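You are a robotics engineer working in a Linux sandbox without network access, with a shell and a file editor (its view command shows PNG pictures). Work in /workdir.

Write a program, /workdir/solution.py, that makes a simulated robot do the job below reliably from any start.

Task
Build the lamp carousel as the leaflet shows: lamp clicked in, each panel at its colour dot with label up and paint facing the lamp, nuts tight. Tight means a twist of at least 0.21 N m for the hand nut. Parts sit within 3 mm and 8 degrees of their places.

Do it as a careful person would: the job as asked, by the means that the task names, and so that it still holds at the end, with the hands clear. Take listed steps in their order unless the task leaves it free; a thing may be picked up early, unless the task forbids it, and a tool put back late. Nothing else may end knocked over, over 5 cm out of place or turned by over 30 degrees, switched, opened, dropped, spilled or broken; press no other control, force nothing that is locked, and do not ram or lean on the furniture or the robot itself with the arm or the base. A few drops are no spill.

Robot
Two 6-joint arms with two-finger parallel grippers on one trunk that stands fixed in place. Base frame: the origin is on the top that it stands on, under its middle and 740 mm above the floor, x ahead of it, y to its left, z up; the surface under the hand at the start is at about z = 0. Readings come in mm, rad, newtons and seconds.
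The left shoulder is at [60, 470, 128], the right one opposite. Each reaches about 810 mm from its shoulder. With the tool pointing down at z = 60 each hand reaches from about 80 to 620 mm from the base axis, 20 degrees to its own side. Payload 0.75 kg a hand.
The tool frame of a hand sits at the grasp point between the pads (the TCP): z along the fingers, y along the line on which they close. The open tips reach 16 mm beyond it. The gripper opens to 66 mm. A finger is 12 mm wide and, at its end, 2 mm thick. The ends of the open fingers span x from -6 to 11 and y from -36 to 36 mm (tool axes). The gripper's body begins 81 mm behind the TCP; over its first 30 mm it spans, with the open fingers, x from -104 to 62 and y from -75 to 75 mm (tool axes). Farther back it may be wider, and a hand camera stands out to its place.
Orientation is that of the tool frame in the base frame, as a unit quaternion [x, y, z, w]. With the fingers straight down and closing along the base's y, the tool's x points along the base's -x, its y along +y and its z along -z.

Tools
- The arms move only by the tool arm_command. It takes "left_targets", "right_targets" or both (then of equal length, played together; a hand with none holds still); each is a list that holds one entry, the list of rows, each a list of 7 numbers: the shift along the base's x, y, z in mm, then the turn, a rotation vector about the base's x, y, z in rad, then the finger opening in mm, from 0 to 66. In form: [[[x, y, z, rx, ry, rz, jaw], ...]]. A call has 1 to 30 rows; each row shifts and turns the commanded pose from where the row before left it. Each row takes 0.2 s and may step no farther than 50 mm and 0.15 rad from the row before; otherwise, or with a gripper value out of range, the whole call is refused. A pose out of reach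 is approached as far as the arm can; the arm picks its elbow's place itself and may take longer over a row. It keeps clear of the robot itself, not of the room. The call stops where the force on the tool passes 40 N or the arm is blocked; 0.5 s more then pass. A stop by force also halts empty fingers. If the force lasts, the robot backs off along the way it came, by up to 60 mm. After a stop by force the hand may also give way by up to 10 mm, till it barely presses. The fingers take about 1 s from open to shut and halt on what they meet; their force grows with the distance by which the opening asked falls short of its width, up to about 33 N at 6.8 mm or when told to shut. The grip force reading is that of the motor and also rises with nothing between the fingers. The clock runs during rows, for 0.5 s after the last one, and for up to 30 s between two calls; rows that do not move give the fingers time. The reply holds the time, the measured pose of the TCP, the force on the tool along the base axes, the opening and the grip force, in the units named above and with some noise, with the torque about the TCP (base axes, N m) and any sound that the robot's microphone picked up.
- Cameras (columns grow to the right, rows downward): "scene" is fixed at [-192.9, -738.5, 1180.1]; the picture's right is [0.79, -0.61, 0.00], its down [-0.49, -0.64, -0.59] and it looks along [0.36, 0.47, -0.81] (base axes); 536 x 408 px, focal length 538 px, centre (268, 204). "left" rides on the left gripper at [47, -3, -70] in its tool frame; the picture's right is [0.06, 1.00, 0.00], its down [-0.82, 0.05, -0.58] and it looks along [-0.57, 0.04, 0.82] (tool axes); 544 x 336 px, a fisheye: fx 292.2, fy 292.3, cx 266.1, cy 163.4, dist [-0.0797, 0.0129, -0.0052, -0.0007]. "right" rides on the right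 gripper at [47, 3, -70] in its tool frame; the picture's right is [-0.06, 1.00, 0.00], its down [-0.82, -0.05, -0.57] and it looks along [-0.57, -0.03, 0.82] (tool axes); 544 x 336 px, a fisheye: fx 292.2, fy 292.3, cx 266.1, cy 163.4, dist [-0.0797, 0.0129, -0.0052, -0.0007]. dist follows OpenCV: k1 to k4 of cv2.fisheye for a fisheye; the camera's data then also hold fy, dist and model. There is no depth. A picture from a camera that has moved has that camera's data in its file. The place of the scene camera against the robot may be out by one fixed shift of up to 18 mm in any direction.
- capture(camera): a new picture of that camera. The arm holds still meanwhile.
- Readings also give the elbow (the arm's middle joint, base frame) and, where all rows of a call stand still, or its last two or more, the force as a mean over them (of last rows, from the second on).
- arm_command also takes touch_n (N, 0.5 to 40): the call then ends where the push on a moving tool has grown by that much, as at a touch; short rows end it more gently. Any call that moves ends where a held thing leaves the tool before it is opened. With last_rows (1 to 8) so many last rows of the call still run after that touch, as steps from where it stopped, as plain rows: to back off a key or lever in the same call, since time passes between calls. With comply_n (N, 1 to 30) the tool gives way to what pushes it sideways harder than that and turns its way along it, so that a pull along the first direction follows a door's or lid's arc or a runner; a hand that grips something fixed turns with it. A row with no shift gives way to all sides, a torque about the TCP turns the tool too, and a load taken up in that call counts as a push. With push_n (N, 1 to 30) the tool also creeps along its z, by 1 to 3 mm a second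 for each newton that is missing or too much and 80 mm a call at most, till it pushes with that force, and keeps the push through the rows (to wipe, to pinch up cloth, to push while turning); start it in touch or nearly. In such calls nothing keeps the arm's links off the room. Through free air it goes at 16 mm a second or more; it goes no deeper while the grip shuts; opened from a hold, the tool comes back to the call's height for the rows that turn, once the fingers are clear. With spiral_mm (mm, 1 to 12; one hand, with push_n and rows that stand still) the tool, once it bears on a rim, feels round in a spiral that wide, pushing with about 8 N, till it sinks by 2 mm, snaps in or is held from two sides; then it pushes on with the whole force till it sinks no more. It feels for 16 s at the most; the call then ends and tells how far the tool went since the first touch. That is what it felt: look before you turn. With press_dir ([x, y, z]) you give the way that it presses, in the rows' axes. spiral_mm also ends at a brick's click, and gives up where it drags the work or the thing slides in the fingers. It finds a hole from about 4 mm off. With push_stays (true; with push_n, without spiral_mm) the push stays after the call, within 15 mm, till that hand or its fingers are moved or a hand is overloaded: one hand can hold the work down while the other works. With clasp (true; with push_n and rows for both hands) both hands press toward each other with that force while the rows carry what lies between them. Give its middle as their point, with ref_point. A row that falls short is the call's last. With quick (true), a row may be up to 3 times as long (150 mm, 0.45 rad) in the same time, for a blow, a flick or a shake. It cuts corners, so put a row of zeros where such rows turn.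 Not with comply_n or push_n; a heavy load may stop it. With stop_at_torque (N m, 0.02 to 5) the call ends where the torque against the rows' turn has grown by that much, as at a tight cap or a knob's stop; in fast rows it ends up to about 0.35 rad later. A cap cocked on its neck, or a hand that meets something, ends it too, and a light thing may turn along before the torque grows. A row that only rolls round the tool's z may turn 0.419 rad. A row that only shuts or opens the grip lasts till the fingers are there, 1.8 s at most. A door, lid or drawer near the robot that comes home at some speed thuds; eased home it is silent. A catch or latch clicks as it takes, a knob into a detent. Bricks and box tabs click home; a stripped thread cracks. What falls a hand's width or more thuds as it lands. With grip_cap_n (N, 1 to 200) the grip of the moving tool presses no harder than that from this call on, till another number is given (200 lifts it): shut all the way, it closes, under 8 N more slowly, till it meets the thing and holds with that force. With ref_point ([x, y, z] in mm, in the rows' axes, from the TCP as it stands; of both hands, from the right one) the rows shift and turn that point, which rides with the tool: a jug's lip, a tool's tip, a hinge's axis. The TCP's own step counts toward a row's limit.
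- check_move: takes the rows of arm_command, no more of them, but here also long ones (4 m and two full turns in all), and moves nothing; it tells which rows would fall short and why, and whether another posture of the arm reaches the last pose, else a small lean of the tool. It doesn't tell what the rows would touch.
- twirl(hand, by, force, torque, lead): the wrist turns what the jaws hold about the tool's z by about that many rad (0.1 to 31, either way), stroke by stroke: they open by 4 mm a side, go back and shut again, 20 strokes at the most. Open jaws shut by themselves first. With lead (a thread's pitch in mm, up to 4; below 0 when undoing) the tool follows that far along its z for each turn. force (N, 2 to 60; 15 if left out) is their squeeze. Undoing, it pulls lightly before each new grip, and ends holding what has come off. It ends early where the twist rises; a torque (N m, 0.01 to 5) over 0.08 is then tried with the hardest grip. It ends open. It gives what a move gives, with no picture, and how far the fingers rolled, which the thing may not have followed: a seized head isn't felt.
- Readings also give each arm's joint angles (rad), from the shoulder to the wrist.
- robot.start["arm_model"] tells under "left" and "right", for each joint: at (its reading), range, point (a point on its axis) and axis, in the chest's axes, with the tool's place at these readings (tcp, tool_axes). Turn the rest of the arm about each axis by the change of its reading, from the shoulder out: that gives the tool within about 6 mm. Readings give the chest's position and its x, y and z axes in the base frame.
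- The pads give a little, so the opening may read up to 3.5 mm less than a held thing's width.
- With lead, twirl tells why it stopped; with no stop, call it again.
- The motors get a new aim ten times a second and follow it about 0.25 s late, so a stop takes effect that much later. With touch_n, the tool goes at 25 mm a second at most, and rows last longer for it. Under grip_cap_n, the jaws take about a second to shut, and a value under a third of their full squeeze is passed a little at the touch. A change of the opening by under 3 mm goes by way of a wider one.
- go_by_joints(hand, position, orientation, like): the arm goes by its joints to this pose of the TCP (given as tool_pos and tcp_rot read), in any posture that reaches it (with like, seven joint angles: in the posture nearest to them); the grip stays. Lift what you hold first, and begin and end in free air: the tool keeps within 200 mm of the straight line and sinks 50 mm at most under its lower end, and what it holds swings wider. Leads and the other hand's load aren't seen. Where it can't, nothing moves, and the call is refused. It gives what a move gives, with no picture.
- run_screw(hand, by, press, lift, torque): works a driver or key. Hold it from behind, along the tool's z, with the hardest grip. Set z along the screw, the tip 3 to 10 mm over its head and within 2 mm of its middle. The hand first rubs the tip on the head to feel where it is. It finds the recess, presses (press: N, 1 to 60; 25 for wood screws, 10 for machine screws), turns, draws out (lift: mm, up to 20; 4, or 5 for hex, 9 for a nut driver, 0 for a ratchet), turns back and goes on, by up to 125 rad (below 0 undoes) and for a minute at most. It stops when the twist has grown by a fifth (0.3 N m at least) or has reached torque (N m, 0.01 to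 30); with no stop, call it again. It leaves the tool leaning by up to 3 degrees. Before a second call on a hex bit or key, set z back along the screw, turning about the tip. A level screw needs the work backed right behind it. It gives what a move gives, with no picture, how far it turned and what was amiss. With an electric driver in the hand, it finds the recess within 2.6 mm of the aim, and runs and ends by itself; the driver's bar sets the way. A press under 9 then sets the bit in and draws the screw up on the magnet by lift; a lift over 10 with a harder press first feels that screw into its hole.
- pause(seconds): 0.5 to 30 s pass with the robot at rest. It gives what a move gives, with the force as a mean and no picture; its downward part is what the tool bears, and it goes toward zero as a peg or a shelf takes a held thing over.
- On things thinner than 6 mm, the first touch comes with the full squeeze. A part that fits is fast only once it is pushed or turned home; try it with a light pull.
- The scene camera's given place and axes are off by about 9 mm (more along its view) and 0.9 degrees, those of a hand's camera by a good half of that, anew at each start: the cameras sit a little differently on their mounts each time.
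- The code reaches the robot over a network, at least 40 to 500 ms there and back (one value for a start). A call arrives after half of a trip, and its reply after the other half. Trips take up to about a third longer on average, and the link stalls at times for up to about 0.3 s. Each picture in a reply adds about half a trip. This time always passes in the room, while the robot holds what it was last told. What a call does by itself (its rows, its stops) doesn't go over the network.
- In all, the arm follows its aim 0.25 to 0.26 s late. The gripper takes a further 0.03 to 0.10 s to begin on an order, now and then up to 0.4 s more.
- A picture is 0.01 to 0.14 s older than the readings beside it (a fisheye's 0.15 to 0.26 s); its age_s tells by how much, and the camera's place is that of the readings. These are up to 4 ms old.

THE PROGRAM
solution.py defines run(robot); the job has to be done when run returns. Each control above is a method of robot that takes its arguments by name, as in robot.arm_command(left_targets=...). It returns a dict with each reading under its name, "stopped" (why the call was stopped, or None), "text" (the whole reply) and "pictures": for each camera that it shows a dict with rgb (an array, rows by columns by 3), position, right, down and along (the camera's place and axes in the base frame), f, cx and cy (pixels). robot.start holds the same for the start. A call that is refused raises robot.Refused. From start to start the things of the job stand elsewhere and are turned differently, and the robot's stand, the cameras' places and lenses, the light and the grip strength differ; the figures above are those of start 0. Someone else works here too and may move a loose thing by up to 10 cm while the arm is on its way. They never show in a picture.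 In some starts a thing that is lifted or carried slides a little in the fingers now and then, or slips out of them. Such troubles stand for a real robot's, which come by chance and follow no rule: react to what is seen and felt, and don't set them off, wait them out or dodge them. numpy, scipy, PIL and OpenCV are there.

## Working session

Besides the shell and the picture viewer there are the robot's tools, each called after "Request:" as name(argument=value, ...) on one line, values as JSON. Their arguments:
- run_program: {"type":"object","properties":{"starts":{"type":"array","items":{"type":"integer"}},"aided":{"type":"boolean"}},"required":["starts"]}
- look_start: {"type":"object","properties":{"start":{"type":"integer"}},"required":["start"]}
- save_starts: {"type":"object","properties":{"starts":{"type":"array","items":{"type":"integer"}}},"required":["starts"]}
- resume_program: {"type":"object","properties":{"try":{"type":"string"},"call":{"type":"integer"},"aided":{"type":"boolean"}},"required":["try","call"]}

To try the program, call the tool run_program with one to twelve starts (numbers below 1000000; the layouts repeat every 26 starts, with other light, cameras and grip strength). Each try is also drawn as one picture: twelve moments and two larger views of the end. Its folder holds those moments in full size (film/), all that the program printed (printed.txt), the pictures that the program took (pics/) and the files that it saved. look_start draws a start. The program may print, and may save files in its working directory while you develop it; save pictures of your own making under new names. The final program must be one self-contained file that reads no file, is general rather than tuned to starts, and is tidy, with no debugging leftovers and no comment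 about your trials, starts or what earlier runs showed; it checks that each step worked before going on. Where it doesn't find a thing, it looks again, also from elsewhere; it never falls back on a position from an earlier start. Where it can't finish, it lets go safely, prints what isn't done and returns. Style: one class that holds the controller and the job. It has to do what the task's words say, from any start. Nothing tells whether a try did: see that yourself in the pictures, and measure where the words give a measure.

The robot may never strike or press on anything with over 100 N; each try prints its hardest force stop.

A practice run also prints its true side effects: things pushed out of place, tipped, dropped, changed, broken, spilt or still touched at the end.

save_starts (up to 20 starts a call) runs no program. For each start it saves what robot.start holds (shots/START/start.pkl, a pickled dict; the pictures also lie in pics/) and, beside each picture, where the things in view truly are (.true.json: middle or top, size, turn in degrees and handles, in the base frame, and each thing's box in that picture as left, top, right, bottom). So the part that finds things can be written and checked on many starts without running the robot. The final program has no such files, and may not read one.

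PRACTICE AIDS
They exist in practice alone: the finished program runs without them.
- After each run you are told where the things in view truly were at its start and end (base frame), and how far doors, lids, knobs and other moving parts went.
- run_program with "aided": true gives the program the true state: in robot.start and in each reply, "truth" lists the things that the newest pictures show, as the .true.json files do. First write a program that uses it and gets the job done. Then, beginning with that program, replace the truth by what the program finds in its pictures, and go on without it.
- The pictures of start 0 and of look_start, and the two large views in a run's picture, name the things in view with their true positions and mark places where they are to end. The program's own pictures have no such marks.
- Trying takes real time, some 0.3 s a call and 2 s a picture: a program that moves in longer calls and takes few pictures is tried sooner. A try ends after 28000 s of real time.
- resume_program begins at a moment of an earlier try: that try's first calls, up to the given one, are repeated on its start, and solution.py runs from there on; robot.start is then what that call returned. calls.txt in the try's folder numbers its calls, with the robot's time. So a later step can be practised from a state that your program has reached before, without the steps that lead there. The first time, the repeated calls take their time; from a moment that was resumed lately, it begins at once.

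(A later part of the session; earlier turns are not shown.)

```bash
cd /workdir; cat src/e_hands.py
```

```text
    # ------------------------------------------------------------ choosing grips and views

    def other(self, arm):
        return self.right if arm is self.left else self.left

    def merit(self, arm, tools, rise, opening, solids):
        """How comfortable each tool pose is, also when drawn back or raised; below zero it is of no use."""
        flat = tools.reshape(-1, 4, 4)
        joints, margin = self.joints_for(arm, np.array([flat, flat @ shift(0, 0, -HOVER), shift(0, 0, rise) @ flat]))
        margin, room = margin.min(0), np.zeros(len(flat))
        room[(margin > 0) & (steepness(flat) > 0)] = 12
        for postures in joints:
            good = np.flatnonzero(room > 1.5)
            if len(good):
                room[good] = np.minimum(room[good], self.room(arm, postures[good], solids, opening))
        out = np.sqrt(np.clip(margin / 30, 0, 1)) * (abs(room) / 12) ** 0.7 * (1 - 0.03 * joints[0, :, 5] ** 2) * (1 - 0.1 * joints[0, :, 3] ** 2)
        for side, tool in self.misfits:
            out *= 1 - 0.8 * (side == arm.name) * np.exp(-(((flat - tool)[:, :3] * (2, 2, 2, 0.015)) ** 2).sum((1, 2)))
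        return np.where(room > 1.5, out, -1).reshape(tools.shape[:-2])

    def seat_merit(self, arm, thing, seat, options=None):
        """The merit of each of these grips, or of the usual ones, for each turn of a part that sits in a seat."""
        hold = HOLDS[thing.kind]
        options = hold.grips if options is None else options
        tools = self.frame(seat.parent) @ seat.local @ hold.turns[:, None] @ options @ shift(0, 0, -seat.slack)
        merit = self.merit(arm, tools, seat.gates[0] + 8, min(hold.opening, hold.width + 10), self.solids((thing, self.left, self.right)))
        return merit * np.exp(-(np.arccos(np.clip(-options[:, 2, 2], -1, 1)) / seat.lean) ** 2)

    def plan(self, thing, seat, stops=(), least=0.25):
        """The next move that brings a part to a seat, by way of one of the stops if need be."""
        hold = HOLDS[thing.kind]
        upright = hold.grips[:, 2, 2] ** 2 * np.where(hold.grips[:, 2, 0] > 0.01, 0.9, 1)

        def merits(place):
            return [self.seat_merit(arm, thing, place) for arm in self.arms.values()]

        def hop(start, end, place):
            moves = []
            for arm, here, there in zip(self.arms.values(), start, end):
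                merit = np.maximum(here.max(0), 0) * np.maximum(there.max(0), 0) * upright
                best = merit.argmax()
                moves.append(Record(merit=merit[best], arm=arm, hold=hold, grip=hold.turns[here[:, best].argmax()] @ hold.grips[best], seat=place))
            return max(moves, key=lambda move: move.merit)

        start, end = merits(seat_on(None, self.frame(thing), thing.seat.gates[0] + 10, slack=thing.seat.slack)), merits(seat)
        moves = [hop(start, end, seat)]
        for stop in stops if moves[0].merit < least else ():
            middle = merits(stop)
            moves.append(hop(start, middle, stop))
            moves[-1].merit = 0.6 * min(moves[-1].merit, hop(middle, end, seat).merit)
        return max(moves, key=lambda move: move.merit)

    def destination(self, move, seats):
        """The seat that a part in the hand can go to with the grip as it truly is, the first one for choice, or None."""
        thing, usual, grip = move.arm.held, HOLDS[move.arm.held.kind], inverse(move.arm.held.local)
        if length(apply(grip, PINCH) - apply(move.grip, PINCH)) < 7 and length(grip[2, :3] - move.grip[2, :3]) < 0.15:
            if move.seat:
                return move.seat
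            grip = move.grip
        if move.hold.width != usual.width or apply(grip, PINCH)[2] < apply(usual.grips[0], PINCH)[2] - 25:
            return None
        merits = [self.seat_merit(move.arm, thing, seat, grip[None]).max() * (0.4 if k else 1) for k, seat in enumerate(seats)]
        return seats[np.argmax(merits)] if max(merits) > 1e-3 else None

    def expected_news(self, arm, thing, camera, solids):
        """What a picture from this camera pose would tell about a thing."""
        edges, frame = self.visible_edges(thing, camera, solids), inverse(camera) @ self.frame(thing)
        edges = edges[in_view(arm.window, project(arm.window.lens, apply(frame, edges[:, :3])))]
        if len(edges) < 15:
            return np.zeros((6, 6))
        _, normals, slope = edge_geometry(arm.window, edges, frame)
        return edge_news(slope, normals, np.full(len(edges), 0.5), np.zeros(len(edges)))[0]

    def viewpoints(self, arm, point, solids, near=140, far=280):
        """Tool poses in free air from which the camera has a point in view, the nearest first."""
        yaw, lean, off, aside, distance = self.rng.uniform((-np.pi, -0.2, 0.25, -0.2, near), (np.pi, 1.1, 0.65, 0.2, far), (500, 5)).T
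        target = arm.camera.local[:3, 3] + distance[:, None] * unit(np.c_[-np.sin(off), aside, np.cos(off)])
        tools = pose(place=point) @ pointing(yaw, lean) @ pose(place=-target)
        joints, margin = self.joints_for(arm, tools)
        good = np.flatnonzero((margin > 8) & (abs(joints[:, 5]) < 2.2) & (abs(joints[:, 3]) < 1.6))
        good = good[self.room(arm, joints[good], solids, 66) > 24] if len(good) else good
        return tools[good[np.argsort(distance[good])]]

    def watch(self, arm, thing, anchor, room_for=()):
        """Takes a hand to where its camera tells most about the foot of a thing against another one."""
        frame, prior = self.frame(thing), self.doubt(thing, anchor) + np.diag(np.repeat([1, 0.01], 3) ** 2)
        tools = self.viewpoints(arm, frame[:3, 3], self.solids((arm,)) + list(room_for))
        tools = tools[np.unique((np.linspace(0, 1, 24, endpoint=False) ** 1.5 * len(tools)).astype(int))[:len(tools)]]
        hiding = [self.solids((arm, each), cameras=True) for each in (thing, anchor)]
        carry, costs = adjoint(self.relative(anchor, thing)), []
        for tool in tools:
            own, frames = (self.expected_news(arm, each, tool @ arm.camera.local, solids) for each, solids in zip((thing, anchor), hiding))
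            vague = np.diag(np.repeat([3, 0.02], 3) ** -2.0)
            noise = np.linalg.inv(own + 1e-4 * vague) + carry @ np.linalg.inv(frames + vague) @ carry.T
            left = prior - prior @ np.linalg.solve(prior + noise, prior)
            costs.append(np.diag(left) @ (1, 1, 0.3, 900, 900, 900 * (len(HOLDS[thing.kind].turns) < 24)))
        return any(self.visit(arm, tool) for tool in tools[np.argsort(costs)[:4]])

    def visit(self, arm, tool):
        """Takes a hand to a viewpoint and gets empty fingers out of the picture. Tells whether there was a way."""
        arrived = self.travel(arm, tool, optional=True)
        if arrived and arm.held is None and arm.jaw < 60:
            self.set_jaw(arm, 66)
        return arrived

    def park(self, arm):
        """Takes a hand back towards its own shoulder, high above the work."""
        side = np.sign(SHOULDER[arm.name][1])
        tool = shift(250, side * 370, 290) @ pointing(-side * 0.5, 0)
        if length(self.frame(arm)[:3, 3] - tool[:3, 3]) > 20:
            self.travel(arm, tool)

    # ------------------------------------------------------------ taking and putting

    def servo(self, arm, goal, point, look, near, turn_within):
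        """Moves and looks until a hand is near the pose that goal() gives, best of all at one point of its tool frame."""
        for step in range(5):
            tool = goal()
            miss = length((apply(tool, point) - apply(self.frame(arm), point)) * (1, 1, 0.4))
            if miss > 20 or step < 3 and length(to_twist(inverse(self.frame(arm)) @ tool)[3:]) > turn_within:
                self.travel(arm, tool)
            elif step and miss < near:
                return
            self.settle(arm, apply(tool, point), point, near / 2, 2)
            look()

    def locate(self, arm, thing):
        """Finds a thing in a new picture. It may have been shifted a little, or what it stands in may have."""
        shot = self.snap(arm)
        if thing.seat.slack or thing is self.other(arm).held:
            found = self.see(shot, thing, 0.45, tumbled(thing.kind, 4, 0.04))
        elif thing.parent is None:
            found = self.see(shot, thing, 0.5, SHIFTED + (thing.kind == "nut") * spread(0, 0, 0, 0, 0, 0.25))
        else:
            under, found = self.see(shot, thing.parent, 0.45, SHIFTED), self.see(shot, thing, 0.45)
            if not under and found is False:
                self.loosen(thing.parent, SHIFTED)
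                found = self.see(shot, thing, 0.6)
            found = found or under
        if not found:
            raise RuntimeError(f"the {thing.name} isn't where it was")

    def approach(self, thing, move):
        """Brings the open fingers round a thing, or as far round a fallen one as the table lets them."""
        arm, blocked = move.arm, thing.seat.slack > 0 and thing.parent is None
        arm.hold, arm.jaw = move.hold, float(move.hold.opening)
        self.servo(arm, lambda: self.frame(thing) @ move.grip @ shift(0, 0, -HOVER), PINCH, lambda: self.locate(arm, thing), 8, 1.5 * DEG)
        for back, within in ((22, 3), (thing.seat.slack + 1, 0.8)) if blocked else ((22, 3), (7, 2), (0, 0.8)):
            self.settle(arm, apply(self.frame(thing) @ move.grip, PINCH - back * Z), PINCH, within, 4)
        if blocked:
            self.slide(arm, apply(self.frame(thing) @ move.grip, PINCH) - apply(self.frame(arm), PINCH), PINCH, 4, False)

    def shut_on(self, arm, thing, force):
        self.set_jaw(arm, 0, force)
        if not self.feels(arm):
            raise RuntimeError(f"the fingers missed the {thing.name}")

    def take(self, thing, move):
        self.approach(thing, move)
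        self.shut_on(move.arm, thing, move.hold.force)
        self.grasped(move.arm, thing)
        self.settle(move.arm, apply(self.frame(move.arm), PINCH) + (thing.seat.gates[0] + 12) * Z, PINCH, 2, 2)
        self.check_load(move.arm, self.snap(move.arm))

    @staticmethod
    def feels(arm):
        return max(arm.hold.width - 5, 0.8) < arm.opening < arm.hold.width + 3

    def grasped(self, arm, thing):
        """The fingers have centred a part between them, and turned it to lie along their pads."""
        arm.held, self.unseen, thin = thing, 0, arm.hold.width < 5
        self.attach(thing, arm)
        pinch, across = apply(inverse(thing.local), PINCH), thing.local[1, :3]
        middle = pinch * (0, thin, 1) + 85 * unit(pinch * (1, 1, 0)) * (thing.kind == "ring")
        self.loosen(thing, self.play(arm, 0.6, 1.5, 0.012, 0.03) + (thing.kind == "nut") * spread(1, 1, 1, 0, 0, 0.1))
        axes = [Z] + [np.cross(Z, X if thin else unit(middle * (1, 1, 0)))] * (thin or thing.kind == "ring")
        slopes = np.array([np.r_[across, np.cross(middle, across)]] + [np.r_[0, 0, 0, np.cross(axis, across)] for axis in axes])
        miss = np.array([apply(thing.local, middle)[1]] + [axis @ across for axis in axes])
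        self.constrain(thing, arm, np.linalg.lstsq(slopes, -miss, rcond=None)[0], slopes, [0.25] + [0.003 if thin else 0.012] * len(axes))

    @staticmethod
    def play(arm, along, across, pitch, roll):
        """Doubt about a held part: shifts along and across the pads, and turns within them and against them."""
        about, loose = adjoint(inverse(arm.held.local) @ pose(place=PINCH)), 0.15 if arm.hold.width < 5 else 1
        return about @ spread(along, loose * across, along, loose * roll, pitch, loose * roll) @ about.T

    def check_load(self, arm, shot):
        """Finds the part that a hand holds in a picture; it may have slid or swung."""
        if not self.feels(arm):
            raise RuntimeError(f"the {arm.held.name} has slipped out")
        self.loosen(arm.held, self.play(arm, 0.15, 0.1, 0.002, 0.001))
        for least, slack in ((0.45, (3, 0.7, 0.05, 0.01)), (0.5, (4, 0.7, 0.25, 0.01)), (0.6, (4, 3, 0.1, 0.1))):
            found = self.see(shot, arm.held, least, self.play(arm, *slack))
            if found is not False:
                break
        self.unseen = 0 if found else self.unseen + (found is False)
        if self.unseen: self.note("UNSEEN", self.unseen, arm.held.name)
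        if self.unseen > 3:
            raise RuntimeError(f"the {arm.held.name} doesn't show in the hand")

    def look_over(self, arm, seat, lookers):
        """Finds a held part and what it is to go on in new pictures."""
        for looker in lookers:
            shot = self.snap(looker)
            if seat.parent is not None and self.see(shot, seat.parent, 0.45, SHIFTED) is False:
                raise RuntimeError(f"the {seat.parent.name} isn't where it was")
            if seat.parent is not None and arm.held.kind == "nut":
                self.see(shot, *self.named("ring"))
            self.check_load(arm, shot)

    def put(self, arm, seat):
        """Lets the part in a hand down into a seat while the other hand watches. Returns its pose there."""
        thing, helper = arm.held, self.other(arm)
        local = seat.local @ HOLDS[thing.kind].turns[self.seat_merit(arm, thing, seat, inverse(thing.local)[None]).argmax()]

        def goal(height):
            return self.frame(seat.parent) @ shift(0, 0, height) @ local @ inverse(thing.local)

        def aim(gate, views):
            for view in range(views):
                if view == 0 or np.linalg.eigvalsh(self.doubt(thing, seat.parent)[:2, :2])[-1] > 0.5 ** 2:
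                    self.watch(helper, thing, seat.parent, placed(goal(0), SWEEP if thing.kind == "nut" else hand_solids(arm.opening)))
                    self.look_over(arm, seat, [helper])
            self.servo(arm, lambda: goal(gate + 5), thing.local[:3, 3], lambda: self.look_over(arm, seat, (arm, helper)), 2.5, DEG)

        self.travel(arm, goal(seat.gates[0] + 13))
        self.look_over(arm, seat, [arm])
        if seat.parent is None:
            self.lower(arm, local, seat, 12, 0)
            return local
        for gate, end in zip(seat.gates, [height + 8 for height in seat.gates[1:]] + [0]):
            for attempt, feeler in enumerate(FEELERS):
                aim(gate, 2 if attempt == 0 else int(attempt % 3 == 2))
                aimed = local @ shift(*feeler, 0)
                self.settle(arm, apply(self.frame(seat.parent) @ aimed, (gate + 3) * Z), thing.local[:3, 3], 0.45)
                passed = self.lower(arm, aimed, seat, gate, end)
                if self.bites(arm) if thing.kind == "nut" else passed and (end or self.is_down(arm, aimed, seat)):
                    break
                self.loosen(thing, self.play(arm, 0.7, 0.2, 0.01, 0.003))
                self.slide(arm, (gate + 6 - self.height_over(thing, seat)) * Z, thing.local[:3, 3], free=False)
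            else:
                raise RuntimeError(f"the {thing.name} doesn't go in")
        return local

    def height_over(self, thing, seat):
        return (inverse(seat.local) @ self.relative(thing, seat.parent))[2, 3]

    def lower(self, arm, local, seat, gate, end):
        """Lets a part down past a gate, in steps so short that it only leans where it catches. Tells whether it got down."""
        thing = arm.held
        for height in [level for level in (gate - 3, gate - 8, gate - 17, gate - 45, gate - 85) if level > end + 2] + [end]:
            lever = 0.7 * (gate - height) * Z
            point = apply(thing.local, lever)
            for _ in range(2):
                self.slide(arm, apply(self.frame(seat.parent) @ local, lever + height * Z) - apply(self.frame(arm), point), point, 6, False)
                self.note("lower", height, to_twist(inverse(local) @ self.relative(thing, seat.parent)) * np.repeat([1, 1 / DEG], 3), self.reply[arm.name + "_contact_force"])
                if self.height_over(thing, seat) < height + (5 if height == gate - 3 else 3):
                    break
            else:
                return False
        return True

    def is_down(self, arm, local, seat):
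        """Looks whether a part has truly gone down, and not just slid up in the fingers, and helps it on."""
        for _ in range(3):
            self.loosen(arm.held, self.play(arm, 0.7, 0.2, 0.005, 0.003))
            self.look_over(arm, seat, (arm, self.other(arm)))
            self.note("down?", to_twist(inverse(local) @ self.relative(arm.held, seat.parent)) * np.repeat([1, 1 / DEG], 3))
            if self.height_over(arm.held, seat) < 3:
                return True
            if not self.lower(arm, local, seat, 0, 0):
                break
        return False

    def release(self, arm, seat, local):
        thing = arm.held
        self.set_jaw(arm, min(arm.hold.opening, arm.hold.width + 10))
        arm.held, thing.seat = None, seat
        self.assume(thing, seat.parent, local, (0.6, 0.6, 0.6, 0.01, 0.02, 0.015) if seat.parent else (2, 2, 0.02, 1e-4, 1e-4, 0.2 if thing.kind == "nut" else 0.03))
        self.slide(arm, -35 * self.frame(arm)[:3, 2], PINCH)

    # ------------------------------------------------------------ screwing

    def roll(self, arm, angle, down=0.0, lead=0.0):
        """Turns a hand about its own axis while it goes down and its joints' aims change by lead. Returns the wrist's twist."""
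        start, shares = chain(arm.name, solve_joints(arm.name, arm.command)[0] + lead)[-1], np.linspace(0, 1, 2 + int(abs(angle) / 0.144))[1:]
        self.send(arm, start @ shift(0, 0, down * shares) @ spin(2, angle * shares), free=False)
        self.note("roll", round(angle, 2), "T", self.reply[arm.name + "_torque"], "F", self.reply[arm.name + "_contact_force"], "w", arm.opening, "lag6", round(solve_joints(arm.name, arm.command)[0][5] - arm.joints[5], 3), "nut in tool", [apply(self.relative(each, arm), 11 * Z).round(1) for each in self.named("nut") if length(self.relative(each, arm)[:3, 3]) < 50])
        return -arm.command[:3, 2] @ self.reply[arm.name + "_torque"]

    def wrist_range(self, arm, limit):
        """The angles between which a hand that stands over the carousel can roll freely."""
        angles, now = np.linspace(-limit - 0.2, limit + 0.2, 25), np.clip(arm.joints[5], -limit, limit)
        room = self.room(arm, arm.joints + np.outer(angles - arm.joints[5], np.eye(6)[5]), self.solids((arm, arm.held, *self.family(self.base))))
        ends = angles[(room < 8) | (abs(angles) > limit + 0.1)]
        return max(ends[ends < now], default=now - 0.2) + 0.2, min(ends[ends > now], default=now + 0.2) - 0.2

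    def bites(self, arm):
        """Gives a nut that rests on its rod a first turn, and tries with a light pull whether the thread holds it."""
        arm.held.turned = min(2.6, self.wrist_range(arm, 2.75)[1] - arm.joints[5])
        self.roll(arm, arm.held.turned, 2.5)
        pressing, height = arm.command, self.frame(arm)[2, 3]
        self.slide(arm, 5 * Z, PINCH, free=False)
        self.note("PULL", round(self.frame(arm)[2, 3] - height, 1), self.reply[arm.name + "_contact_force"])
        if self.frame(arm)[2, 3] < height + 0.7:
            self.send(arm, [pressing @ shift(0, 0, -2.5)], free=False)
            return True
        self.roll(arm, -arm.held.turned)
        return False

    def regrip(self, arm, nut, wrist, force):
        """Lets go of a nut on its rod, turns the wrist back to an angle and grips the nut again."""
        self.set_jaw(arm, 38)
        self.roll(arm, wrist - arm.joints[5], 0, nut.eased)
        nut.eased = 0
        self.loosen(nut, spread(0, 0, 0.2, 0, 0, 0.15))
        self.locate(arm, nut)
        for _ in range(2):
            miss = apply(self.frame(nut), (11 + 7 * length(self.frame(arm)[:2, 2])) * Z) - apply(self.frame(arm), SPINDLE)
            if length(miss * (1, 1, 0.8)) > 1.8:
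                self.slide(arm, miss, SPINDLE)
        self.shut_on(arm, nut, force)

    def turn_nut(self, arm, nut, angle):
        """Turns a nut with the big joints at ease, so that they give way to any side. Returns the twist."""
        lead = (solve_joints(arm.name, arm.command)[0] - arm.joints - trailing(arm.name, arm.joints)[0]) * (1, 1, 1, 0, 0, 0)
        twist = self.roll(arm, angle, LEAD * angle * (nut.turned < RUN_DOWN), -lead)
        nut.eased += lead
        nut.turned += angle
        nut.local = nut.local @ spin(2, -angle)
        nut.local[2, 3] = THREAD_START - LEAD * min(nut.turned, RUN_DOWN)
        return twist

    def screw_down(self, nut, move):
        """Runs a nut down with a light grip, then turns it on in short steps with the hardest one until it is tight."""
        arm = move.arm
        self.park(self.other(arm))
        if length(self.relative(nut, arm)[:3, 3]) > 40:
            merit = self.seat_merit(arm, nut, seat_on(None, self.frame(nut), 2), move.grip[None])
            move.grip = HOLDS["nut"].turns[merit.argmax()] @ move.grip
            self.approach(nut, move)
        (low, high), nut.eased = self.wrist_range(arm, 2.15), 0
        if high - low < 1:
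            raise RuntimeError("the hand has no room to turn the nut")
        while nut.turned < RUN_DOWN - 0.5:
            angle = min(high - low, RUN_DOWN - 0.3 - nut.turned)
            self.regrip(arm, nut, np.clip(-angle / 2, low, high - angle), 20)
            self.idling.append(self.turn_nut(arm, nut, angle))
        friction = np.median(self.idling)
        for _ in range(6):
            self.regrip(arm, nut, np.clip(-1.2, low, high - 1), 200)
            twists = [0]
            while arm.joints[5] < high and max(twists) < 1.6 * TIGHT and sum(np.array(twists) > 0.6 * TIGHT) < 6:
                twists.append(self.turn_nut(arm, nut, 0.25 if len(twists) < 5 or max(twists) > 0.3 * TIGHT else 0.5) - friction)
            self.note("TWISTS", np.round(twists, 2), "friction", round(friction, 3), "grip", self.reply[arm.name + "_gripper_force"])
            if np.mean(np.sort(twists)[-2:]) > 1.1 * TIGHT:
                break
        self.set_jaw(arm, 38)
        self.slide(arm, -35 * self.frame(arm)[:3, 2], PINCH)
        if max(twists) < TIGHT:
            raise RuntimeError("the nut doesn't get tight")
        self.loosen(nut, spread(0, 0, 0.2, 0, 0, 0.2))
        self.locate(arm, nut)
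        self.real(nut)
```

```bash
cd /workdir; cat src/f_survey.py
```

```text
    # ------------------------------------------------------------ finding things

    def review(self, shots):
        """Goes through earlier pictures, with the arms believed to stand as they stood then."""
        now = Record(joints=[arm.joints for arm in self.arms.values()])
        for shot in [*shots, now]:
            for arm, joints in zip(self.arms.values(), shot.joints):
                self.set_joints(arm, joints)
            if shot is not now:
                yield shot

    def camera_of(self, shot):
        return chain(shot.arm.name, shot.joints[shot.arm is self.right], shot.arm.errors)[-1] @ shot.arm.camera.local

    def family(self, thing):
        """A thing and all that rides with it."""
        return [thing] + [rider for each in self.things if each.parent is thing for rider in self.family(each)]

    def tints_at(self, shots, points, grow=1.0):
        """The mean tint at each point over the pictures that show it; grey where none does."""
        total, count, solids = np.zeros((len(points), 3)), 1e-6, self.solids(self.arms.values(), cameras=True)
        for shot in shots:
            camera = self.camera_of(shot)
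            pixels = project(shot.lens, apply(inverse(camera), points))
            seen = (in_view(shot, pixels) & ~hidden(camera[:3, 3], points, solids, grow))[:, None]
            total += seen * (tints_of(sample(shot.rgb, pixels[None])[0]).T - (0, *GREY))
            count += seen
        return total / count + (0, *GREY)

    def scan(self, shots, marks, turns, middle, reach, solids=()):
        """Tries a thing in these turns all over a patch of table, outside the solids. Returns the best score and pose."""
        groups = [(tint, np.round(apply(turns, points) / CELL).astype(int)) for tint, points in marks]
        pad, (rows, columns) = max(abs(cells[..., :2]).max() for _, cells in groups), 2 * (np.array(reach) // CELL).astype(int) + 1
        grid = np.r_[middle[:2], 0] + CELL * np.dstack([*np.indices((rows + 2 * pad, columns + 2 * pad))
                                                        - np.reshape((rows // 2 + pad, columns // 2 + pad), (2, 1, 1)),
                                                        np.zeros((rows + 2 * pad, columns + 2 * pad))])
        planes = {tint: [likeness(tints_of(shot.rgb), tint) for shot in shots] for tint, _ in marks}

        @lru_cache(maxsize=None)
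        def layer(tint, level):
            total = np.zeros(grid.shape[:2], np.complex64)
            for shot, plane in zip(shots, planes[tint]):
                camera, points = self.camera_of(shot), grid + level * CELL * Z
                pixels, coarse = project(shot.lens, apply(inverse(camera), points)), points[2::4, 2::4]
                clear = ~hidden(camera[:3, 3], coarse.reshape(-1, 3), solids, 3).reshape(coarse.shape[:2])
                total += in_view(shot, pixels) * cv2.resize(clear.astype(np.float32), grid.shape[1::-1]) * (sample(plane, pixels) + 1j)
            return total

        places = grid[pad:pad + rows, pad:pad + columns]
        free, best = clearance(places[:, :, None] + 13 * Z, 0, solids) > 12, (-1, None)
        bare = np.float32(clearance(grid[:, :, None] + 3 * Z, 0, solids, 3) > 0)
        for k, turn in enumerate(turns):
            score = free * (sum(bare[pad + x:pad + x + rows, pad + y:pad + y + columns] for x, y, _ in groups[0][1][k]) / len(marks[0][1])) ** 3
            for tint, cells in groups:
                total = sum(layer(tint, z)[pad + x:pad + x + rows, pad + y:pad + y + columns] for x, y, z in cells[k])
                score *= (total.real / (total.imag + 0.15 * len(cells[k]))) ** (1 / len(groups))
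            if score.max() > best[0]:
                best = score.max(), pose(place=places.reshape(-1, 3)[score.argmax()]) @ turn
        return best

    def spot(self, shots, kind, middle=TABLE[0], reach=TABLE[1], skip=(), ruled_out=()):
        """Where a thing of this kind stands clear of all others, or None."""
        marks, angles = MARKS[kind]
        turns = shift(0, 0, 14 * (kind == "ring")) @ spin(2, np.arange(*angles) * DEG)
        taken = [*ROBOT_SOLIDS, *ruled_out, *self.solids((*skip, *self.arms.values()), cameras=True)]
        score, frame = self.scan(shots, marks, turns, middle, reach, taken)
        self.note("spot", kind, round(score, 2), frame[:3, 3].round(), round(heading(frame[:3, 0]) / DEG))
        return frame if score > 0.42 else None

    def turned_to_dots(self, shot, frame):
        """The base's pose, from one that is right but for sixths of a turn; None if the dots don't tell."""
        dots = apply(frame, np.array([apply(slot, DOT) for slot in SLOTS.values()]))
        tints = self.tints_at([shot], (dots[:, None] + circles((0.1, 4), [0], 6)).reshape(-1, 3), -9).reshape(6, -1, 3)
        colours, hues = (tints[..., 1:] - GREY).mean(1), np.array(list(HUES.values())) * DEG
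        fits = np.array([np.exp(-(wrapped(heading(colours) - np.roll(hues, k)) / 0.45) ** 2) @ np.minimum(length(colours) / 0.15, 1)
                         for k in range(6)])
        self.note("dots", fits.round(1))
        return frame @ spin(2, fits.argmax() * 60 * DEG) if fits.max() > np.sort(fits)[-2] + 1.3 else None

    def find_base(self, shots):
        """Finds the base in each picture on its own, which also shows how the arms truly stand."""
        found = False
        for shot in self.review(shots):
            frame = self.spot([shot], "base", *((self.base.local[:3, 3], (90, 90)) if found else TABLE), self.things)
            frame = None if frame is None else self.turned_to_dots(shot, frame)
            if frame is not None:
                if not found:
                    self.base = self.base or self.add("base", frame, np.zeros(6))
                    self.assume(self.base, None, frame, (60, 60, 0.02, 1e-4, 1e-4, 0.2))
                self.constrain(self.base, shot.arm.camera, to_twist(inverse(self.base.local) @ frame), np.eye(6)[[0, 1, 5]], (5, 5, 0.05))
                found = self.see(shot, self.base, 0.55) or found
        return found

    def confirm(self, shots, thing):
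        """Takes in all that the pictures show of a thing. Tells whether they show it, or None if none of them could."""
        verdicts = [self.see(shot, thing, 0.6 if thing.kind == "nut" else 0.5) for shot in self.review(shots)]
        self.note("confirm", thing.name, "".join({True: "Y", False: "n", None: "."}[each] for each in verdicts))
        return verdicts.count(True) > verdicts.count(False) / 2 if set(verdicts) - {None} else None

    def find(self, shots, kind, known=None):
        """Looks for a thing that stands on the table, a new one unless one is given. Tells whether it was found."""
        thing = known or self.add(kind, shift(0, 0, -500), np.zeros(6))
        before, ruled_out = (thing.parent, thing.local), []
        for _ in range(3):
            frame = self.spot(shots, kind, *TABLE, self.family(thing) + [self.stand] * (kind == "ring"), ruled_out)
            if frame is None:
                break
            if known and kind == "panel rack":
                frame = frame @ spin(2, np.pi * (frame[:3, 0] @ before[1][:3, 0] < 0))
            self.assume(thing, None, frame, (4, 4, 0.02, 1e-4, 1e-4, {"nut": 0.25, "panel rack": 0.05, "lamp rack": 0.04}.get(kind, 1e-4)))
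            if kind not in EDGES or self.confirm(shots, thing):
                thing.seat = seat_on(None, thing.local, 0)
                if kind == "ring":
                    self.find_holes(shots, thing)
                return True
            ruled_out += placed(frame, [drum(8, 0, 20)])
        self.assume(thing, *before, (2, 2, 0.02, 1e-4, 1e-4, 0.02))
        if not known:
            self.things.remove(thing)
        return False

    def find_holes(self, shots, ring):
        """Turns the ring to where its holes show, and finds the stand under it."""
        angles, dents = np.arange(0, 360, 1.5) * DEG, 0
        for shot in shots:
            tints = self.tints_at([shot], apply(ring.local, ROD_CIRCLE * spin(2, angles)[:, :3, 0] + 6 * Z), -2)
            before, after = np.roll(tints, 4, 0), np.roll(tints, -4, 0)
            dent = np.minimum(length(tints - before), length(tints - after)) - length(before - after)
            dents += (np.clip(dent, 0, 0.4) * (np.minimum(before, after)[:, 1] > 0.7)).reshape(3, -1).sum(0)
        dents = dents + 0.7 * (np.roll(dents, 1) + np.roll(dents, -1))
        self.note("holes", dents.argmax() * 1.5, np.sort(dents)[[-1, -3, -6, -10]])
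        self.assume(ring, None, ring.local @ spin(2, angles[dents.argmax()] - 30 * DEG), (2, 2, 0.02, 1e-4, 1e-4, 0.02))
        self.confirm(shots, ring)
        frame = self.spot(shots, "ring stand", ring.local[:3, 3], (4, 4), self.things)
        if frame is not None:
            self.stand = self.stand or self.add("ring stand", frame, np.zeros(6))
            self.stand.local = frame

    def overlook(self, views):
        """Pictures of the table from both hands, high above it."""
        shots = []
        for arm, side in ((self.left, 1), (self.right, -1)):
            for x, y, yaw, lean in views:
                if self.visit(arm, shift(x, side * y, 330) @ pointing(-side * yaw * DEG, lean * DEG)):
                    shots.append(self.snap(arm))
            self.park(arm)
        return shots

    def survey(self):
        """Finds the base and everything that stands round it, looking from more places for what doesn't show."""
        for arm in self.arms.values():
            self.prepare(arm, self.robot.start["pictures"][arm.name])
        for arm in self.arms.values():
            self.park(arm)
        shots, rounds = self.overlook(OVERLOOKS[0]), list(OVERLOOKS[1:])

        def seek(*kinds):
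            for kind in kinds:
                while not (self.find_base(shots) if kind == "base" else self.find(shots, kind)):
                    if not rounds:
                        raise LookupError(f"didn't find the {kind}")
                    shots.extend(self.overlook(rounds.pop(0)))

        seek("base", "leaflet", "ring", "lamp rack")
        self.add_rider("lamp", seat_on(*self.named("lamp rack"), RACK_PEGS[0], 14), (0.5, 0.5, 0.1, 0.015, 0.015, 1e-4))
        for peg in RACK_PEGS[1:]:
            self.add_rider("spacer", seat_on(*self.named("lamp rack"), peg, 30), (0.5, 0.5, 0.1, 0.01, 0.01, 1e-4))
        seek("panel rack")
        panels = [self.add_rider("panel", seat_on(*self.named("panel rack"), slot, 16), (0.7, 0.8, 0.1, 0.01, 0.03, 0.015)) for slot in RACK_SLOTS]
        seek("wide tube", "narrow tube", "lid", "nut", "nut", "nut")
        self.walls = ROOM_WALLS
        self.tell_apart(shots, panels)

    def named(self, name):
        return [thing for thing in self.things if thing.name == name]

    def add_rider(self, kind, seat, sigma):
        self.add(kind, seat.local, sigma, seat.parent).seat = seat
        return self.things[-1]

    def tell_apart(self, shots, panels):
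        """Finds each panel's painted side and its colour, looking from other sides until all six are told apart."""
        rack, sides, paints = panels[0].parent, spin(2, np.array([0, np.pi])), np.zeros((12, 2))
        for _ in range(6):
            faces = np.vstack([self.frame(panel) @ sides for panel in panels])
            points = apply(faces, lattice([-1.5], (-12, 0, 12), (60, 72, 84)))
            boards = [board for panel in panels for board in placed(self.frame(panel), SOLIDS["panel"])]

            def frontal(eye):
                return -(unit(eye - points[:, 4]) * faces[:, :3, 0]).sum(1)

            def liking(eye):
                return wanted @ (np.clip(frontal(eye), 0, 0.5) * (~hidden(eye, np.vstack(points), boards)).reshape(12, -1).mean(1))

            for shot in shots:
                colours = self.tints_at([shot], np.vstack(points), -0.5)[:, 1:].reshape(12, -1, 2) - GREY
                colours = colours[range(12), np.argsort(length(colours))[:, -3]]
                better = (frontal(self.camera_of(shot)[:3, 3]) > 0.22) & (length(colours) > length(paints))
                paints[better] = colours[better]
            vivid = length(paints).reshape(6, 2)
            misses = abs(wrapped(heading(paints.reshape(6, 2, 2)[range(6), vivid.argmax(1)])[:, None] - np.array(list(HUES.values())) * DEG))
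            names = linear_sum_assignment(misses ** 2)[1]
            told = (vivid.max(1) > np.maximum(0.38, 1.5 * vivid.min(1))) & (misses[range(6), names] < 28 * DEG)
            self.note("paints", vivid.T.round(2).tolist(), names, (misses[range(6), names] / DEG).round())
            if told.all():
                for panel, side, name in zip(panels, sides[vivid.argmax(1)], names):
                    panel.name, panel.local, panel.seat.local = list(HUES)[name] + " panel", panel.local @ side, panel.seat.local @ side
                return
            wanted = np.repeat(~told, 2) * np.where(length(paints) < 0.01, 1, 0.4) * np.tile(self.rng.uniform(0.5, 1, 2), 6)
            shots = [self.look_at(apply(rack.local, 70 * Z), 220, 330, liking)]
            self.confirm(shots, rack)
        raise RuntimeError("couldn't tell the panels apart")

    def look_at(self, point, near, far, liking):
        """A picture of a point by a free hand, from where the camera's place is liked best."""
        views = [(liking((tool @ arm.camera.local)[:3, 3]), arm, tool) for arm in self.arms.values() if arm.held is None
                 for tool in self.viewpoints(arm, point, self.solids((arm,)), near, far)]
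        for _, arm, tool in sorted(views, key=lambda view: -view[0])[:5]:
            if self.visit(arm, tool):
                return self.snap(arm)
        raise RuntimeError("found no place to look from")
```

```bash
cd /workdir; cat src/g_job.py; cat src/x_dev.py; cat tmp/common.py tmp/j.py tmp/mk.sh; cat tools/build.py
```

```text
    # ------------------------------------------------------------ the job

    def free_spots(self, thing):
        """Seats on the bare table that both arms reach best."""
        spots = lattice(range(60, 480, 35), range(-210, 220, 35), [0])
        room = clearance(spots[:, None] + np.outer((60, 110), Z), 0, self.solids((thing, self.left, self.right)), 60)
        spots = spots[(room > 55) & (clearance(spots[:, None] + 45 * Z, 0, self.solids((thing, self.left, self.right)), 60) > 44.9)]
        reach = np.maximum(*(length(spots - shoulder) for shoulder in SHOULDER.values()))
        return [seat_on(None, pose(place=spot), 0) for spot in spots[np.argsort(reach)[:24:2]]]

    def click_in(self, arm):
        for _ in range(4):
            if not self.clicked:
                self.push(arm, -3 * Z)
        if not self.clicked:
            raise RuntimeError("the lamp didn't click")

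    def fetch(self, thing, seat, stops):
        """Gets a part into a hand, by a grip with which it can go to its seat or to one of the stops."""
        if not any(arm.held is thing for arm in self.arms.values()):
            self.move = self.plan(thing, seat, stops)
            if self.move.merit < 0.01 and thing.seat.slack:
                self.move = max(self.move, self.rescue(thing, seat), key=lambda move: move.merit)
            self.note("===", thing.name, self.move.arm.name, "merit", round(self.move.merit, 3), "lean", round(np.arccos(-self.move.grip[2, 2] * 0.99999) / DEG), "final" if self.move.seat is seat else "relay" if self.move.seat else "rescue", apply(self.move.grip, PINCH))
            if self.move.merit <= 0:
                raise RuntimeError(f"no grip brings the {thing.name} to its place")
            self.park(self.other(self.move.arm))
            self.take(thing, self.move)
        if thing.kind == "panel" and thing.seat.slack:
            self.check_paint(self.move.arm)
        for _ in range(4):
            self.move.seat = self.destination(self.move, [seat, *stops])
            if self.move.seat:
                return
            self.hand_over(self.move.arm, [seat, *stops])
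        self.lay_down(self.move.arm)
        raise RuntimeError(f"no hand got a good hold of the {thing.name}")

    def carry(self, thing, seat, stops):
        """One move of a part, to its seat or to a stop on the way there."""
        self.fetch(thing, seat, stops)
        arm, self.clicked = self.move.arm, False
        local = self.put(arm, self.move.seat)
        if self.move.seat is seat and thing.kind == "nut":
            arm.held, thing.seat = None, seat
            self.assume(thing, self.base, shift(*local[:2, 3], THREAD_START - LEAD * thing.turned)
                        @ spin(2, heading(self.relative(thing, self.base)[:3, 0])), (0.3, 0.3, 0.3, 0.005, 0.005, 0.1))
            return
        if self.move.seat is seat and thing.kind == "lamp":
            self.click_in(arm)
        self.release(arm, self.move.seat, local)
        self.inspect(thing, local, arm)

    def inspect(self, thing, local, arm):
        """Checks that a part has stayed where a hand let go of it."""
        lookers = [self.other(arm), arm, arm, self.other(arm)] if thing.parent else [arm, arm]
        for k, looker in enumerate(lookers):
            if k >= len(lookers) / 2:
                self.watch(looker, thing, self.base)
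            shot = self.snap(looker)
            self.see(shot, self.base)
            if self.see(shot, thing, 0.52, spread(2, 2, 6, 0.03, 0.03, 0.03)):
                self.note("left", k, to_twist(inverse(local) @ thing.local) * np.repeat([1, 1 / DEG], 3))
                self.real(thing)
                if not thing.parent or (thing.local - local)[2, 3] < 4:
                    return
        thing.seat = seat_on(thing.parent, local, thing.seat.gates[0])
        raise RuntimeError(f"the {thing.name} hasn't stayed in place")

    def back_off(self, arm):
        """Opens a hand that carries nothing, and draws a hand out from between the parts."""
        if arm.held and not self.feels(arm):
            self.lose(arm)
        if arm.held is None and arm.jaw < 1:
            self.set_jaw(arm, arm.opening + 12)
        if self.room(arm, arm.joints, self.solids((arm, arm.held))) < 15:
            self.slide(arm, 35 * (Z if arm.held else -self.frame(arm)[:3, 2]), PINCH, free=False)

    def regroup(self, thing):
        """After a mishap: frees the hands, looks over the table and finds again whatever has moved."""
        for arm in self.arms.values():
            self.back_off(arm)
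        shots = []
        missing = [each for each in self.things if each.kind in MARKS and each.kind in EDGES and each.parent is None and each is not thing]
        for views in OVERLOOKS:
            shots += self.overlook(views)
            missing = [each for each in missing if not self.find_again(shots, each)]
            if not any(each is self.base for each in missing) and self.recover(shots, thing):
                self.fell_at = None
                return
        raise LookupError(f"lost sight of the {'base' if any(each is self.base for each in missing) else thing.name}")

    def find_again(self, shots, thing):
        if self.confirm(shots, thing):
            return True
        if thing is self.base:
            return self.find_base(shots)
        return thing.kind in MARKS and thing.parent is None and not thing.seat.slack and self.find(shots, thing.kind, thing)

    def recover(self, shots, thing):
        """Makes sure of the part that is wanted, be it in a hand, where it stood, or wherever it has fallen."""
        middle = apply(self.frame(thing), MIDDLE[thing.kind] * Z)
        for arm in self.arms.values():
            if arm.held is thing:
                if self.unseen < 4 or any(self.see(self.look_at(middle, 170, 280, lambda eye: self.rng.random()), thing, 0.6, self.play(arm, 5, 4, 0.3, 0.2)) for _ in range(3)):
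                    self.unseen = 0
                    return True
                self.lay_down(arm)
        if self.fell_at is None:
            return not thing.seat.slack and self.find_again(shots, thing) or self.hunt(shots, thing, middle)
        return self.hunt(shots, thing, self.fell_at)

    def fit(self, thing, seat, stops=()):
        """Brings a part to its seat, going on from wherever a mishap leaves it."""
        trouble, self.misfits = None, []
        for _ in range(10):
            try:
                if trouble:
                    self.regroup(thing)
                trouble = None
                if thing.seat is not seat:
                    self.carry(thing, seat, [*stops, *(self.free_spots(thing) if thing.kind in STANDS_ALONE else ())])
                if thing.seat is seat:
                    if thing.kind == "nut":
                        self.screw_down(thing, self.move)
                    return
            except RuntimeError as mishap:
                self.note("MISHAP", mishap)
                print(f"Trying again: {mishap}.")
                trouble = mishap
                self.misfits += [(arm.name, self.frame(arm)) for arm in self.arms.values() if self.fell_at is None]
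        raise RuntimeError(f"gave up on the {thing.name}")

    def fit_alike(self, kind, seats, relay):
        """Brings like parts to their seats, the one that is hardest to reach first."""
        parts = self.named(kind)
        seats = sorted(seats, key=lambda seat: self.plan(parts[0], seat).merit)
        for k, seat in enumerate(seats):
            part = max(parts, key=lambda each: self.plan(each, seat, self.free_spots(each)[:4] * (not relay)).merit)
            parts = [each for each in parts if each is not part]
            self.fit(part, seat, seats[k + 1:] * relay)
            self.to_do.remove(kind)

    def build(self):
        """The steps of the leaflet, in its order."""
        self.survey()
        slots = {colour + " panel": seat_on(self.base, slot, HOLDER_TOP - PLATE) for colour, slot in SLOTS.items()}
        seats = {"lamp": seat_on(self.base, shift(0, 0, PLATE), SOCKET_TOP - PLATE),
                 "narrow tube": seat_on(self.base, shift(0, 0, PLATE), 126, SOCKET_TOP - PLATE),
                 "wide tube": seat_on(self.base, shift(0, 0, PLATE), 126, HUB_TOP - PLATE),
                 "lid": seat_on(self.base, shift(0, 0, 123), 19), **slots}
        while self.to_do[0] in seats:
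            name = self.to_do[0]
            self.fit(*self.named(name), seats[name], [slots[each] for each in self.to_do[1:] if each in slots and name in slots])
            self.to_do.remove(name)
        self.fit_alike("spacer", [seat_on(self.base, rod @ shift(0, 0, PLATE), ROD_TOP - PLATE) for rod in RODS], True)
        self.fit(*self.named("ring"), seat_on(self.base, shift(0, 0, 138), ROD_TOP - 138))
        self.to_do.remove("ring")
        self.fit_alike("nut", [seat_on(self.base, rod @ shift(0, 0, ROD_TOP - 3), 3, lean=7 * DEG) for rod in RODS], False)

    def withdraw(self):
        """Puts back or lays down what a hand still holds, and takes both hands away from the work."""
        for arm in self.arms.values():
            with suppress(RuntimeError, self.robot.Refused):
                if arm.held and self.feels(arm) and not arm.held.seat.slack:
                    self.release(arm, arm.held.seat, self.put(arm, arm.held.seat))
            with suppress(RuntimeError, self.robot.Refused):
                self.back_off(arm)
                if arm.held:
                    self.lay_down(arm)
                self.park(arm)

    def work(self):
        try:
            self.build()
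            print("The carousel is built.")
        except (RuntimeError, LookupError, self.robot.Refused) as reason:
            self.note(__import__("traceback").format_exc())
            print(f"Stopped: {reason}. Not done: {', '.join(self.to_do)}.")
        self.withdraw()


def run(robot):
    Builder(robot).work()


# ================= dev harness
import pickle, time, os, traceback, copy
cv2.setNumThreads(1)
np.set_printoptions(precision=2, suppress=True, linewidth=220)


class Tap:
    def __init__(s, robot):
        s.r = robot; s.start = robot.start; s.Refused = getattr(robot, 'Refused', KeyError); s.n = 0; s.log = []; s.truth = {}; s.events = []; s.t = 0; s.fr = []

    def __getattr__(s, name):
        if name.startswith('_'): raise AttributeError(name)
        def call(**k):
            r = getattr(s.r, name)(**k); s.n += 1; s.t = r.get('time_s', s.t)
            if r.get('heard') or r.get('stopped'): s.events.append((s.n, r.get('heard'), r.get('stopped')))
            s.log.append((s.n, name, k, {a: b for a, b in r.items() if a != 'pictures'}))
            if 'truth' in r and name == 'capture': s.truth = r['truth']
            return r
        return call


def overlay(shot, marks, sc=2):
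    im = cv2.resize(shot.lens['rgb'][:, :, ::-1], None, fx=sc, fy=sc, interpolation=cv2.INTER_CUBIC).copy()
    for name, uv, fits in marks:
        for p, f in zip(uv, fits):
            cv2.circle(im, tuple(np.round(((p + 0.5) * sc - 0.5) * 16).astype(int)), 14, (0, 255, 0) if f > .5 else (255, 0, 255), -1, cv2.LINE_AA, 4)
    return cv2.rotate(im, cv2.ROTATE_180)


class Dev(Builder):
    quiet = False; files = True

    def __init__(s, robot):
        s.out = open('dev.txt', 'a') if s.files else None; s.shot = None
        Builder.__init__(s, robot if isinstance(robot, Tap) else Tap(robot))

    def note(s, *a):
        while getattr(s.robot, 'events', None): s.note('EVENT', s.robot.events.pop(0))
        t = f'[{s.robot.n} {s.robot.t:.0f}s cpu{time.process_time():.0f}] ' + ' '.join(str(x) for x in a)
        if s.out: s.out.write(t + '\n'); s.out.flush()
        elif not s.quiet: print(t)

    def state(s):
        return {k: v for k, v in s.__dict__.items() if k not in ('robot', 'out', 'shot')}

    def flush_shot(s):
        if s.shot is not None and s.files:
            os.makedirs('ov', exist_ok=True); cv2.imwrite(f'ov/{s.shot.n:04d}.jpg', overlay(s.shot, s.shot.marks), [1, 88])
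        s.shot = None

    def prepare(s, arm, picture):
        s.flush_shot()
        if s.files:
            os.makedirs('st', exist_ok=True); pickle.dump((s.state(), arm.name, picture), open(f'st/{s.robot.n:04d}.pkl', 'wb'))
        shot = Builder.prepare(s, arm, picture); s.mark(shot); return shot

    def mark(s, shot):
        if not hasattr(shot, 'marks'): shot.marks = []; shot.n = s.robot.n; s.shot = shot

    def match(s, shot, thing, *a, **k):
        s.mark(shot); fr = s.relative(thing, shot.arm.camera); sg = np.sqrt(np.diag(s.doubt(thing, shot.arm.camera)))
        f = Builder.match(s, shot, thing, *a, **k)
        if f is not None:
            shot.marks.append((thing.name, project(shot.lens, apply(fr @ from_twist(f.twist), f.edges[:, :3])), f.fits))
            if thing.kind != 'hand' or f.share < 0.8:
                s.note(f'  {shot.arm.name[0]} sees {thing.name} n{len(f.edges)} sh{f.share:.2f} sur{f.surprise:.1f}', f.twist[:3].round(1), (f.twist[3:] / DEG).round(1), 'sg', sg[:3].round(1), (sg[3:] / DEG).round(1))
        else: s.note(f'  {shot.arm.name[0]} no view of {thing.name}')
        return f

    def travel(s, arm, tool, **k):
        r = Builder.travel(s, arm, tool, **k)
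        e = to_twist(inverse(tool) @ s.frame(arm))
        s.note('travel', arm.name[0], tool[:3, 3].round(), 'q', arm.joints, 'miss', e[:3].round(1), (e[3:] / DEG).round(1), '' if r else 'NO WAY'); return r

    def slide(s, arm, way, point=(0, 0, 0), *a, **k):
        p = apply(s.frame(arm), point); Builder.slide(s, arm, way, point, *a, **k)
        s.note('slide', arm.name[0], way.round(1), 'miss', (apply(s.frame(arm), point) - p - way).round(1))

    def learn_lag(s, arm, joints, aims, turned, free):
        s.robot.fr.append((s.robot.n, arm.name, joints, aims, arm.joints, free, arm.in_step, arm.held.kind if arm.held else None, arm.lag.copy()))
        Builder.learn_lag(s, arm, joints, aims, turned, free)

    def set_jaw(s, arm, *a, **k):
        Builder.set_jaw(s, arm, *a, **k); s.note('jaw', arm.name[0], arm.jaw, '->', arm.opening, s.reply[arm.name + '_gripper_force'])

    def save(s, tag):
        pickle.dump((s.state(), s.robot.n), open(f'ck_{tag}.pkl', 'wb')); s.note('CHECKPOINT', tag)

    @classmethod
    def resume(c, robot, path):
        s = c.__new__(c); s.out = open('dev.txt', 'a'); s.shot = None; s.robot = Tap(robot)
        st, s.robot.n = pickle.load(open('/workdir/runs/' + path, 'rb')); s.__dict__.update(st); return s

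    def real(s, thing):
        names = {'lamp': 'xenon lamp', 'narrow tube': 'narrow filter tube', 'wide tube': 'wide filter tube', 'lid': 'filter lid', 'spacer': 'spacer tube', 'ring': 'top ring', 'nut': 'hand nut', 'base': 'carousel base'}
        name = names.get(thing.kind) or thing.name.replace('panel', 'exposure panel')
        tr = s.robot.truth; tr = tr['things'] if isinstance(tr, dict) and tr else tr
        s.note('TRUE', thing.name, [(t['centre'], t['yaw'], t['tilt']) for t in tr if t['name'] == name], 'est', s.frame(thing)[:3, 3].round(1))

    def finish(s):
        s.flush_shot(); pickle.dump(s.robot.log, open('log.pkl', 'wb')); pickle.dump(s.robot.fr, open('fr.pkl', 'wb'))

    def from_truth(s, truth):
        tr = {}
        for t in (truth['things'] if isinstance(truth, dict) else truth): tr.setdefault(t['name'], []).append(t)
        at = lambda t, a=0, z=0: shift(t['centre'][0], t['centre'][1], z) @ spin(2, (t['yaw'] + a) * DEG)
        flat = lambda d, a: (d, d, 0.02, 1e-4, 1e-4, a * DEG)
        s.base = s.add('base', at(tr['carousel base'][0], 90), flat(2, 1))
        P = np.array([tr[c + ' exposure panel'][0]['centre'] for c in ('yellow', 'blue', 'purple', 'orange') if c + ' exposure panel' in tr])
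        t = tr['red exposure panel'][0]; s.panel_rack = s.add('panel rack', at(t, 90) @ shift(-38, 0, 0), flat(3, 1))
        s.panels = {c: s.add('panel', sl, (0.7, 0.8, 0.1, 0.01, 0.03, 0.015), s.panel_rack, c + ' panel') for c, sl in zip(('yellow', 'green', 'blue', 'purple', 'red', 'orange'), RACK_SLOTS)}
        s.lamp_rack = s.add('lamp rack', at(tr['xenon lamp'][0], 90) @ shift(0, -78, 0), flat(2, 1))
        s.lamp = s.add('lamp', RACK_PEGS[0], (0.5, 0.5, 0.1, 0.015, 0.015, 1e-4), s.lamp_rack)
        s.spacers = [s.add('spacer', p, (0.5, 0.5, 0.1, 0.01, 0.01, 1e-4), s.lamp_rack) for p in RACK_PEGS[1:]]
        s.narrow = s.add('narrow tube', at(tr['narrow filter tube'][0]), flat(2, 0.01))
        s.wide = s.add('wide tube', at(tr['wide filter tube'][0]), flat(2, 0.01))
        s.lid = s.add('lid', at(tr['filter lid'][0]), flat(2, 0.01))
        s.ring = s.add('ring', at(tr['top ring'][0], 90, 14), flat(2, 1))
        s.nuts = [s.add('nut', at(t), flat(2, 0.01)) for t in tr.get('hand nut', [])]
        s.walls = ROOM_WALLS
        for t in s.things: t.seat = seat_on(t.parent, t.local, {'lamp': 14, 'spacer': 30, 'panel': 16}.get(t.kind, 0))

def layout_of(robot):
    import json, glob
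    tr = robot.start['truth']; tr = tr['things'] if isinstance(tr, dict) else tr
    B = [t for t in tr if t['name'] == 'carousel base'][0]['centre'][:2]; R = [t for t in tr if t['name'] == 'top ring'][0]['centre'][:2]
    return int(np.argmin(length(np.array(LAYOUTS) - (B + R))))


def dev_run(robot, job, cls=None):
    b = (cls or Dev)(robot); pickle.dump(robot.start, open('start.pkl', 'wb'))
    try: job(b)
    except Exception as e:
        b.note(traceback.format_exc()); print('FAILED', repr(e))
    print('left to do', b.to_do, 'calls', b.robot.n, 'cpu', round(time.process_time()))
    b.finish()
LAYOUTS = [[191.0, -5.0, 323.0, 326.0], [290.0, -11.0, 465.0, 264.0], [249.0, -23.0, 416.0, 347.0], [270.0, -21.0, 427.0, 294.0], [284.0, -12.0, 486.0, 298.0], [267.0, -5.0, 436.0, 313.0], [237.0, 39.0, 415.0, 366.0], [210.0, -27.0, 404.0, 282.0], [261.0, -25.0, 485.0, 308.0], [254.0, -12.0, 448.0, 298.0], [285.0, 0.0, 435.0, 285.0], [215.0, 34.0, 418.0, 351.0], [285.0, 0.0, 505.0, 280.0], [284.0, 42.0, 425.0, 336.0], [287.0, -61.0, 439.0, 222.0], [346.0, -65.0, 496.0, 228.0], [322.0, -15.0, 469.0, 299.0], [304.0, -8.0, 478.0, 291.0], [281.0, -7.0, 477.0, 280.0], [268.0, -12.0, 438.0, 272.0], [322.0, -19.0, 494.0, 295.0], [285.0, 0.0, 451.0, 279.0], [263.0, -20.0, 467.0, 277.0], [249.0, -20.0, 447.0, 316.0], [285.0, -100.0, 470.0, 220.0], [308.0, 32.0, 428.0, 341.0]]

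def run(robot):
    dev_run(robot, lambda b: b.work())
cd /workdir; cat tmp/common.py tmp/j.py > tmp/job.py; python3 tools/build.py tmp/job.py; python3 -c "import ast;ast.parse(open('solution.py').read())"; date
import sys,glob
# usage: build.py [devjob.py] -> solution.py ; also tmp/sol.py for import
src=''.join(open(f).read() for f in sorted(glob.glob('/workdir/src/[a-m]_*.py')))
open('/workdir/tools/sol.py','w').write(src+open('/workdir/src/x_dev.py').read())
if len(sys.argv)>1 and sys.argv[1]!='lib':
    src='import os\nos.environ["OMP_NUM_THREADS"]=os.environ["OPENBLAS_NUM_THREADS"]="1"\n'+src+open('/workdir/src/x_dev.py').read()+open(sys.argv[1]).read()
if sys.argv[1:]!=['lib']: open('/workdir/solution.py','w').write(src)
```

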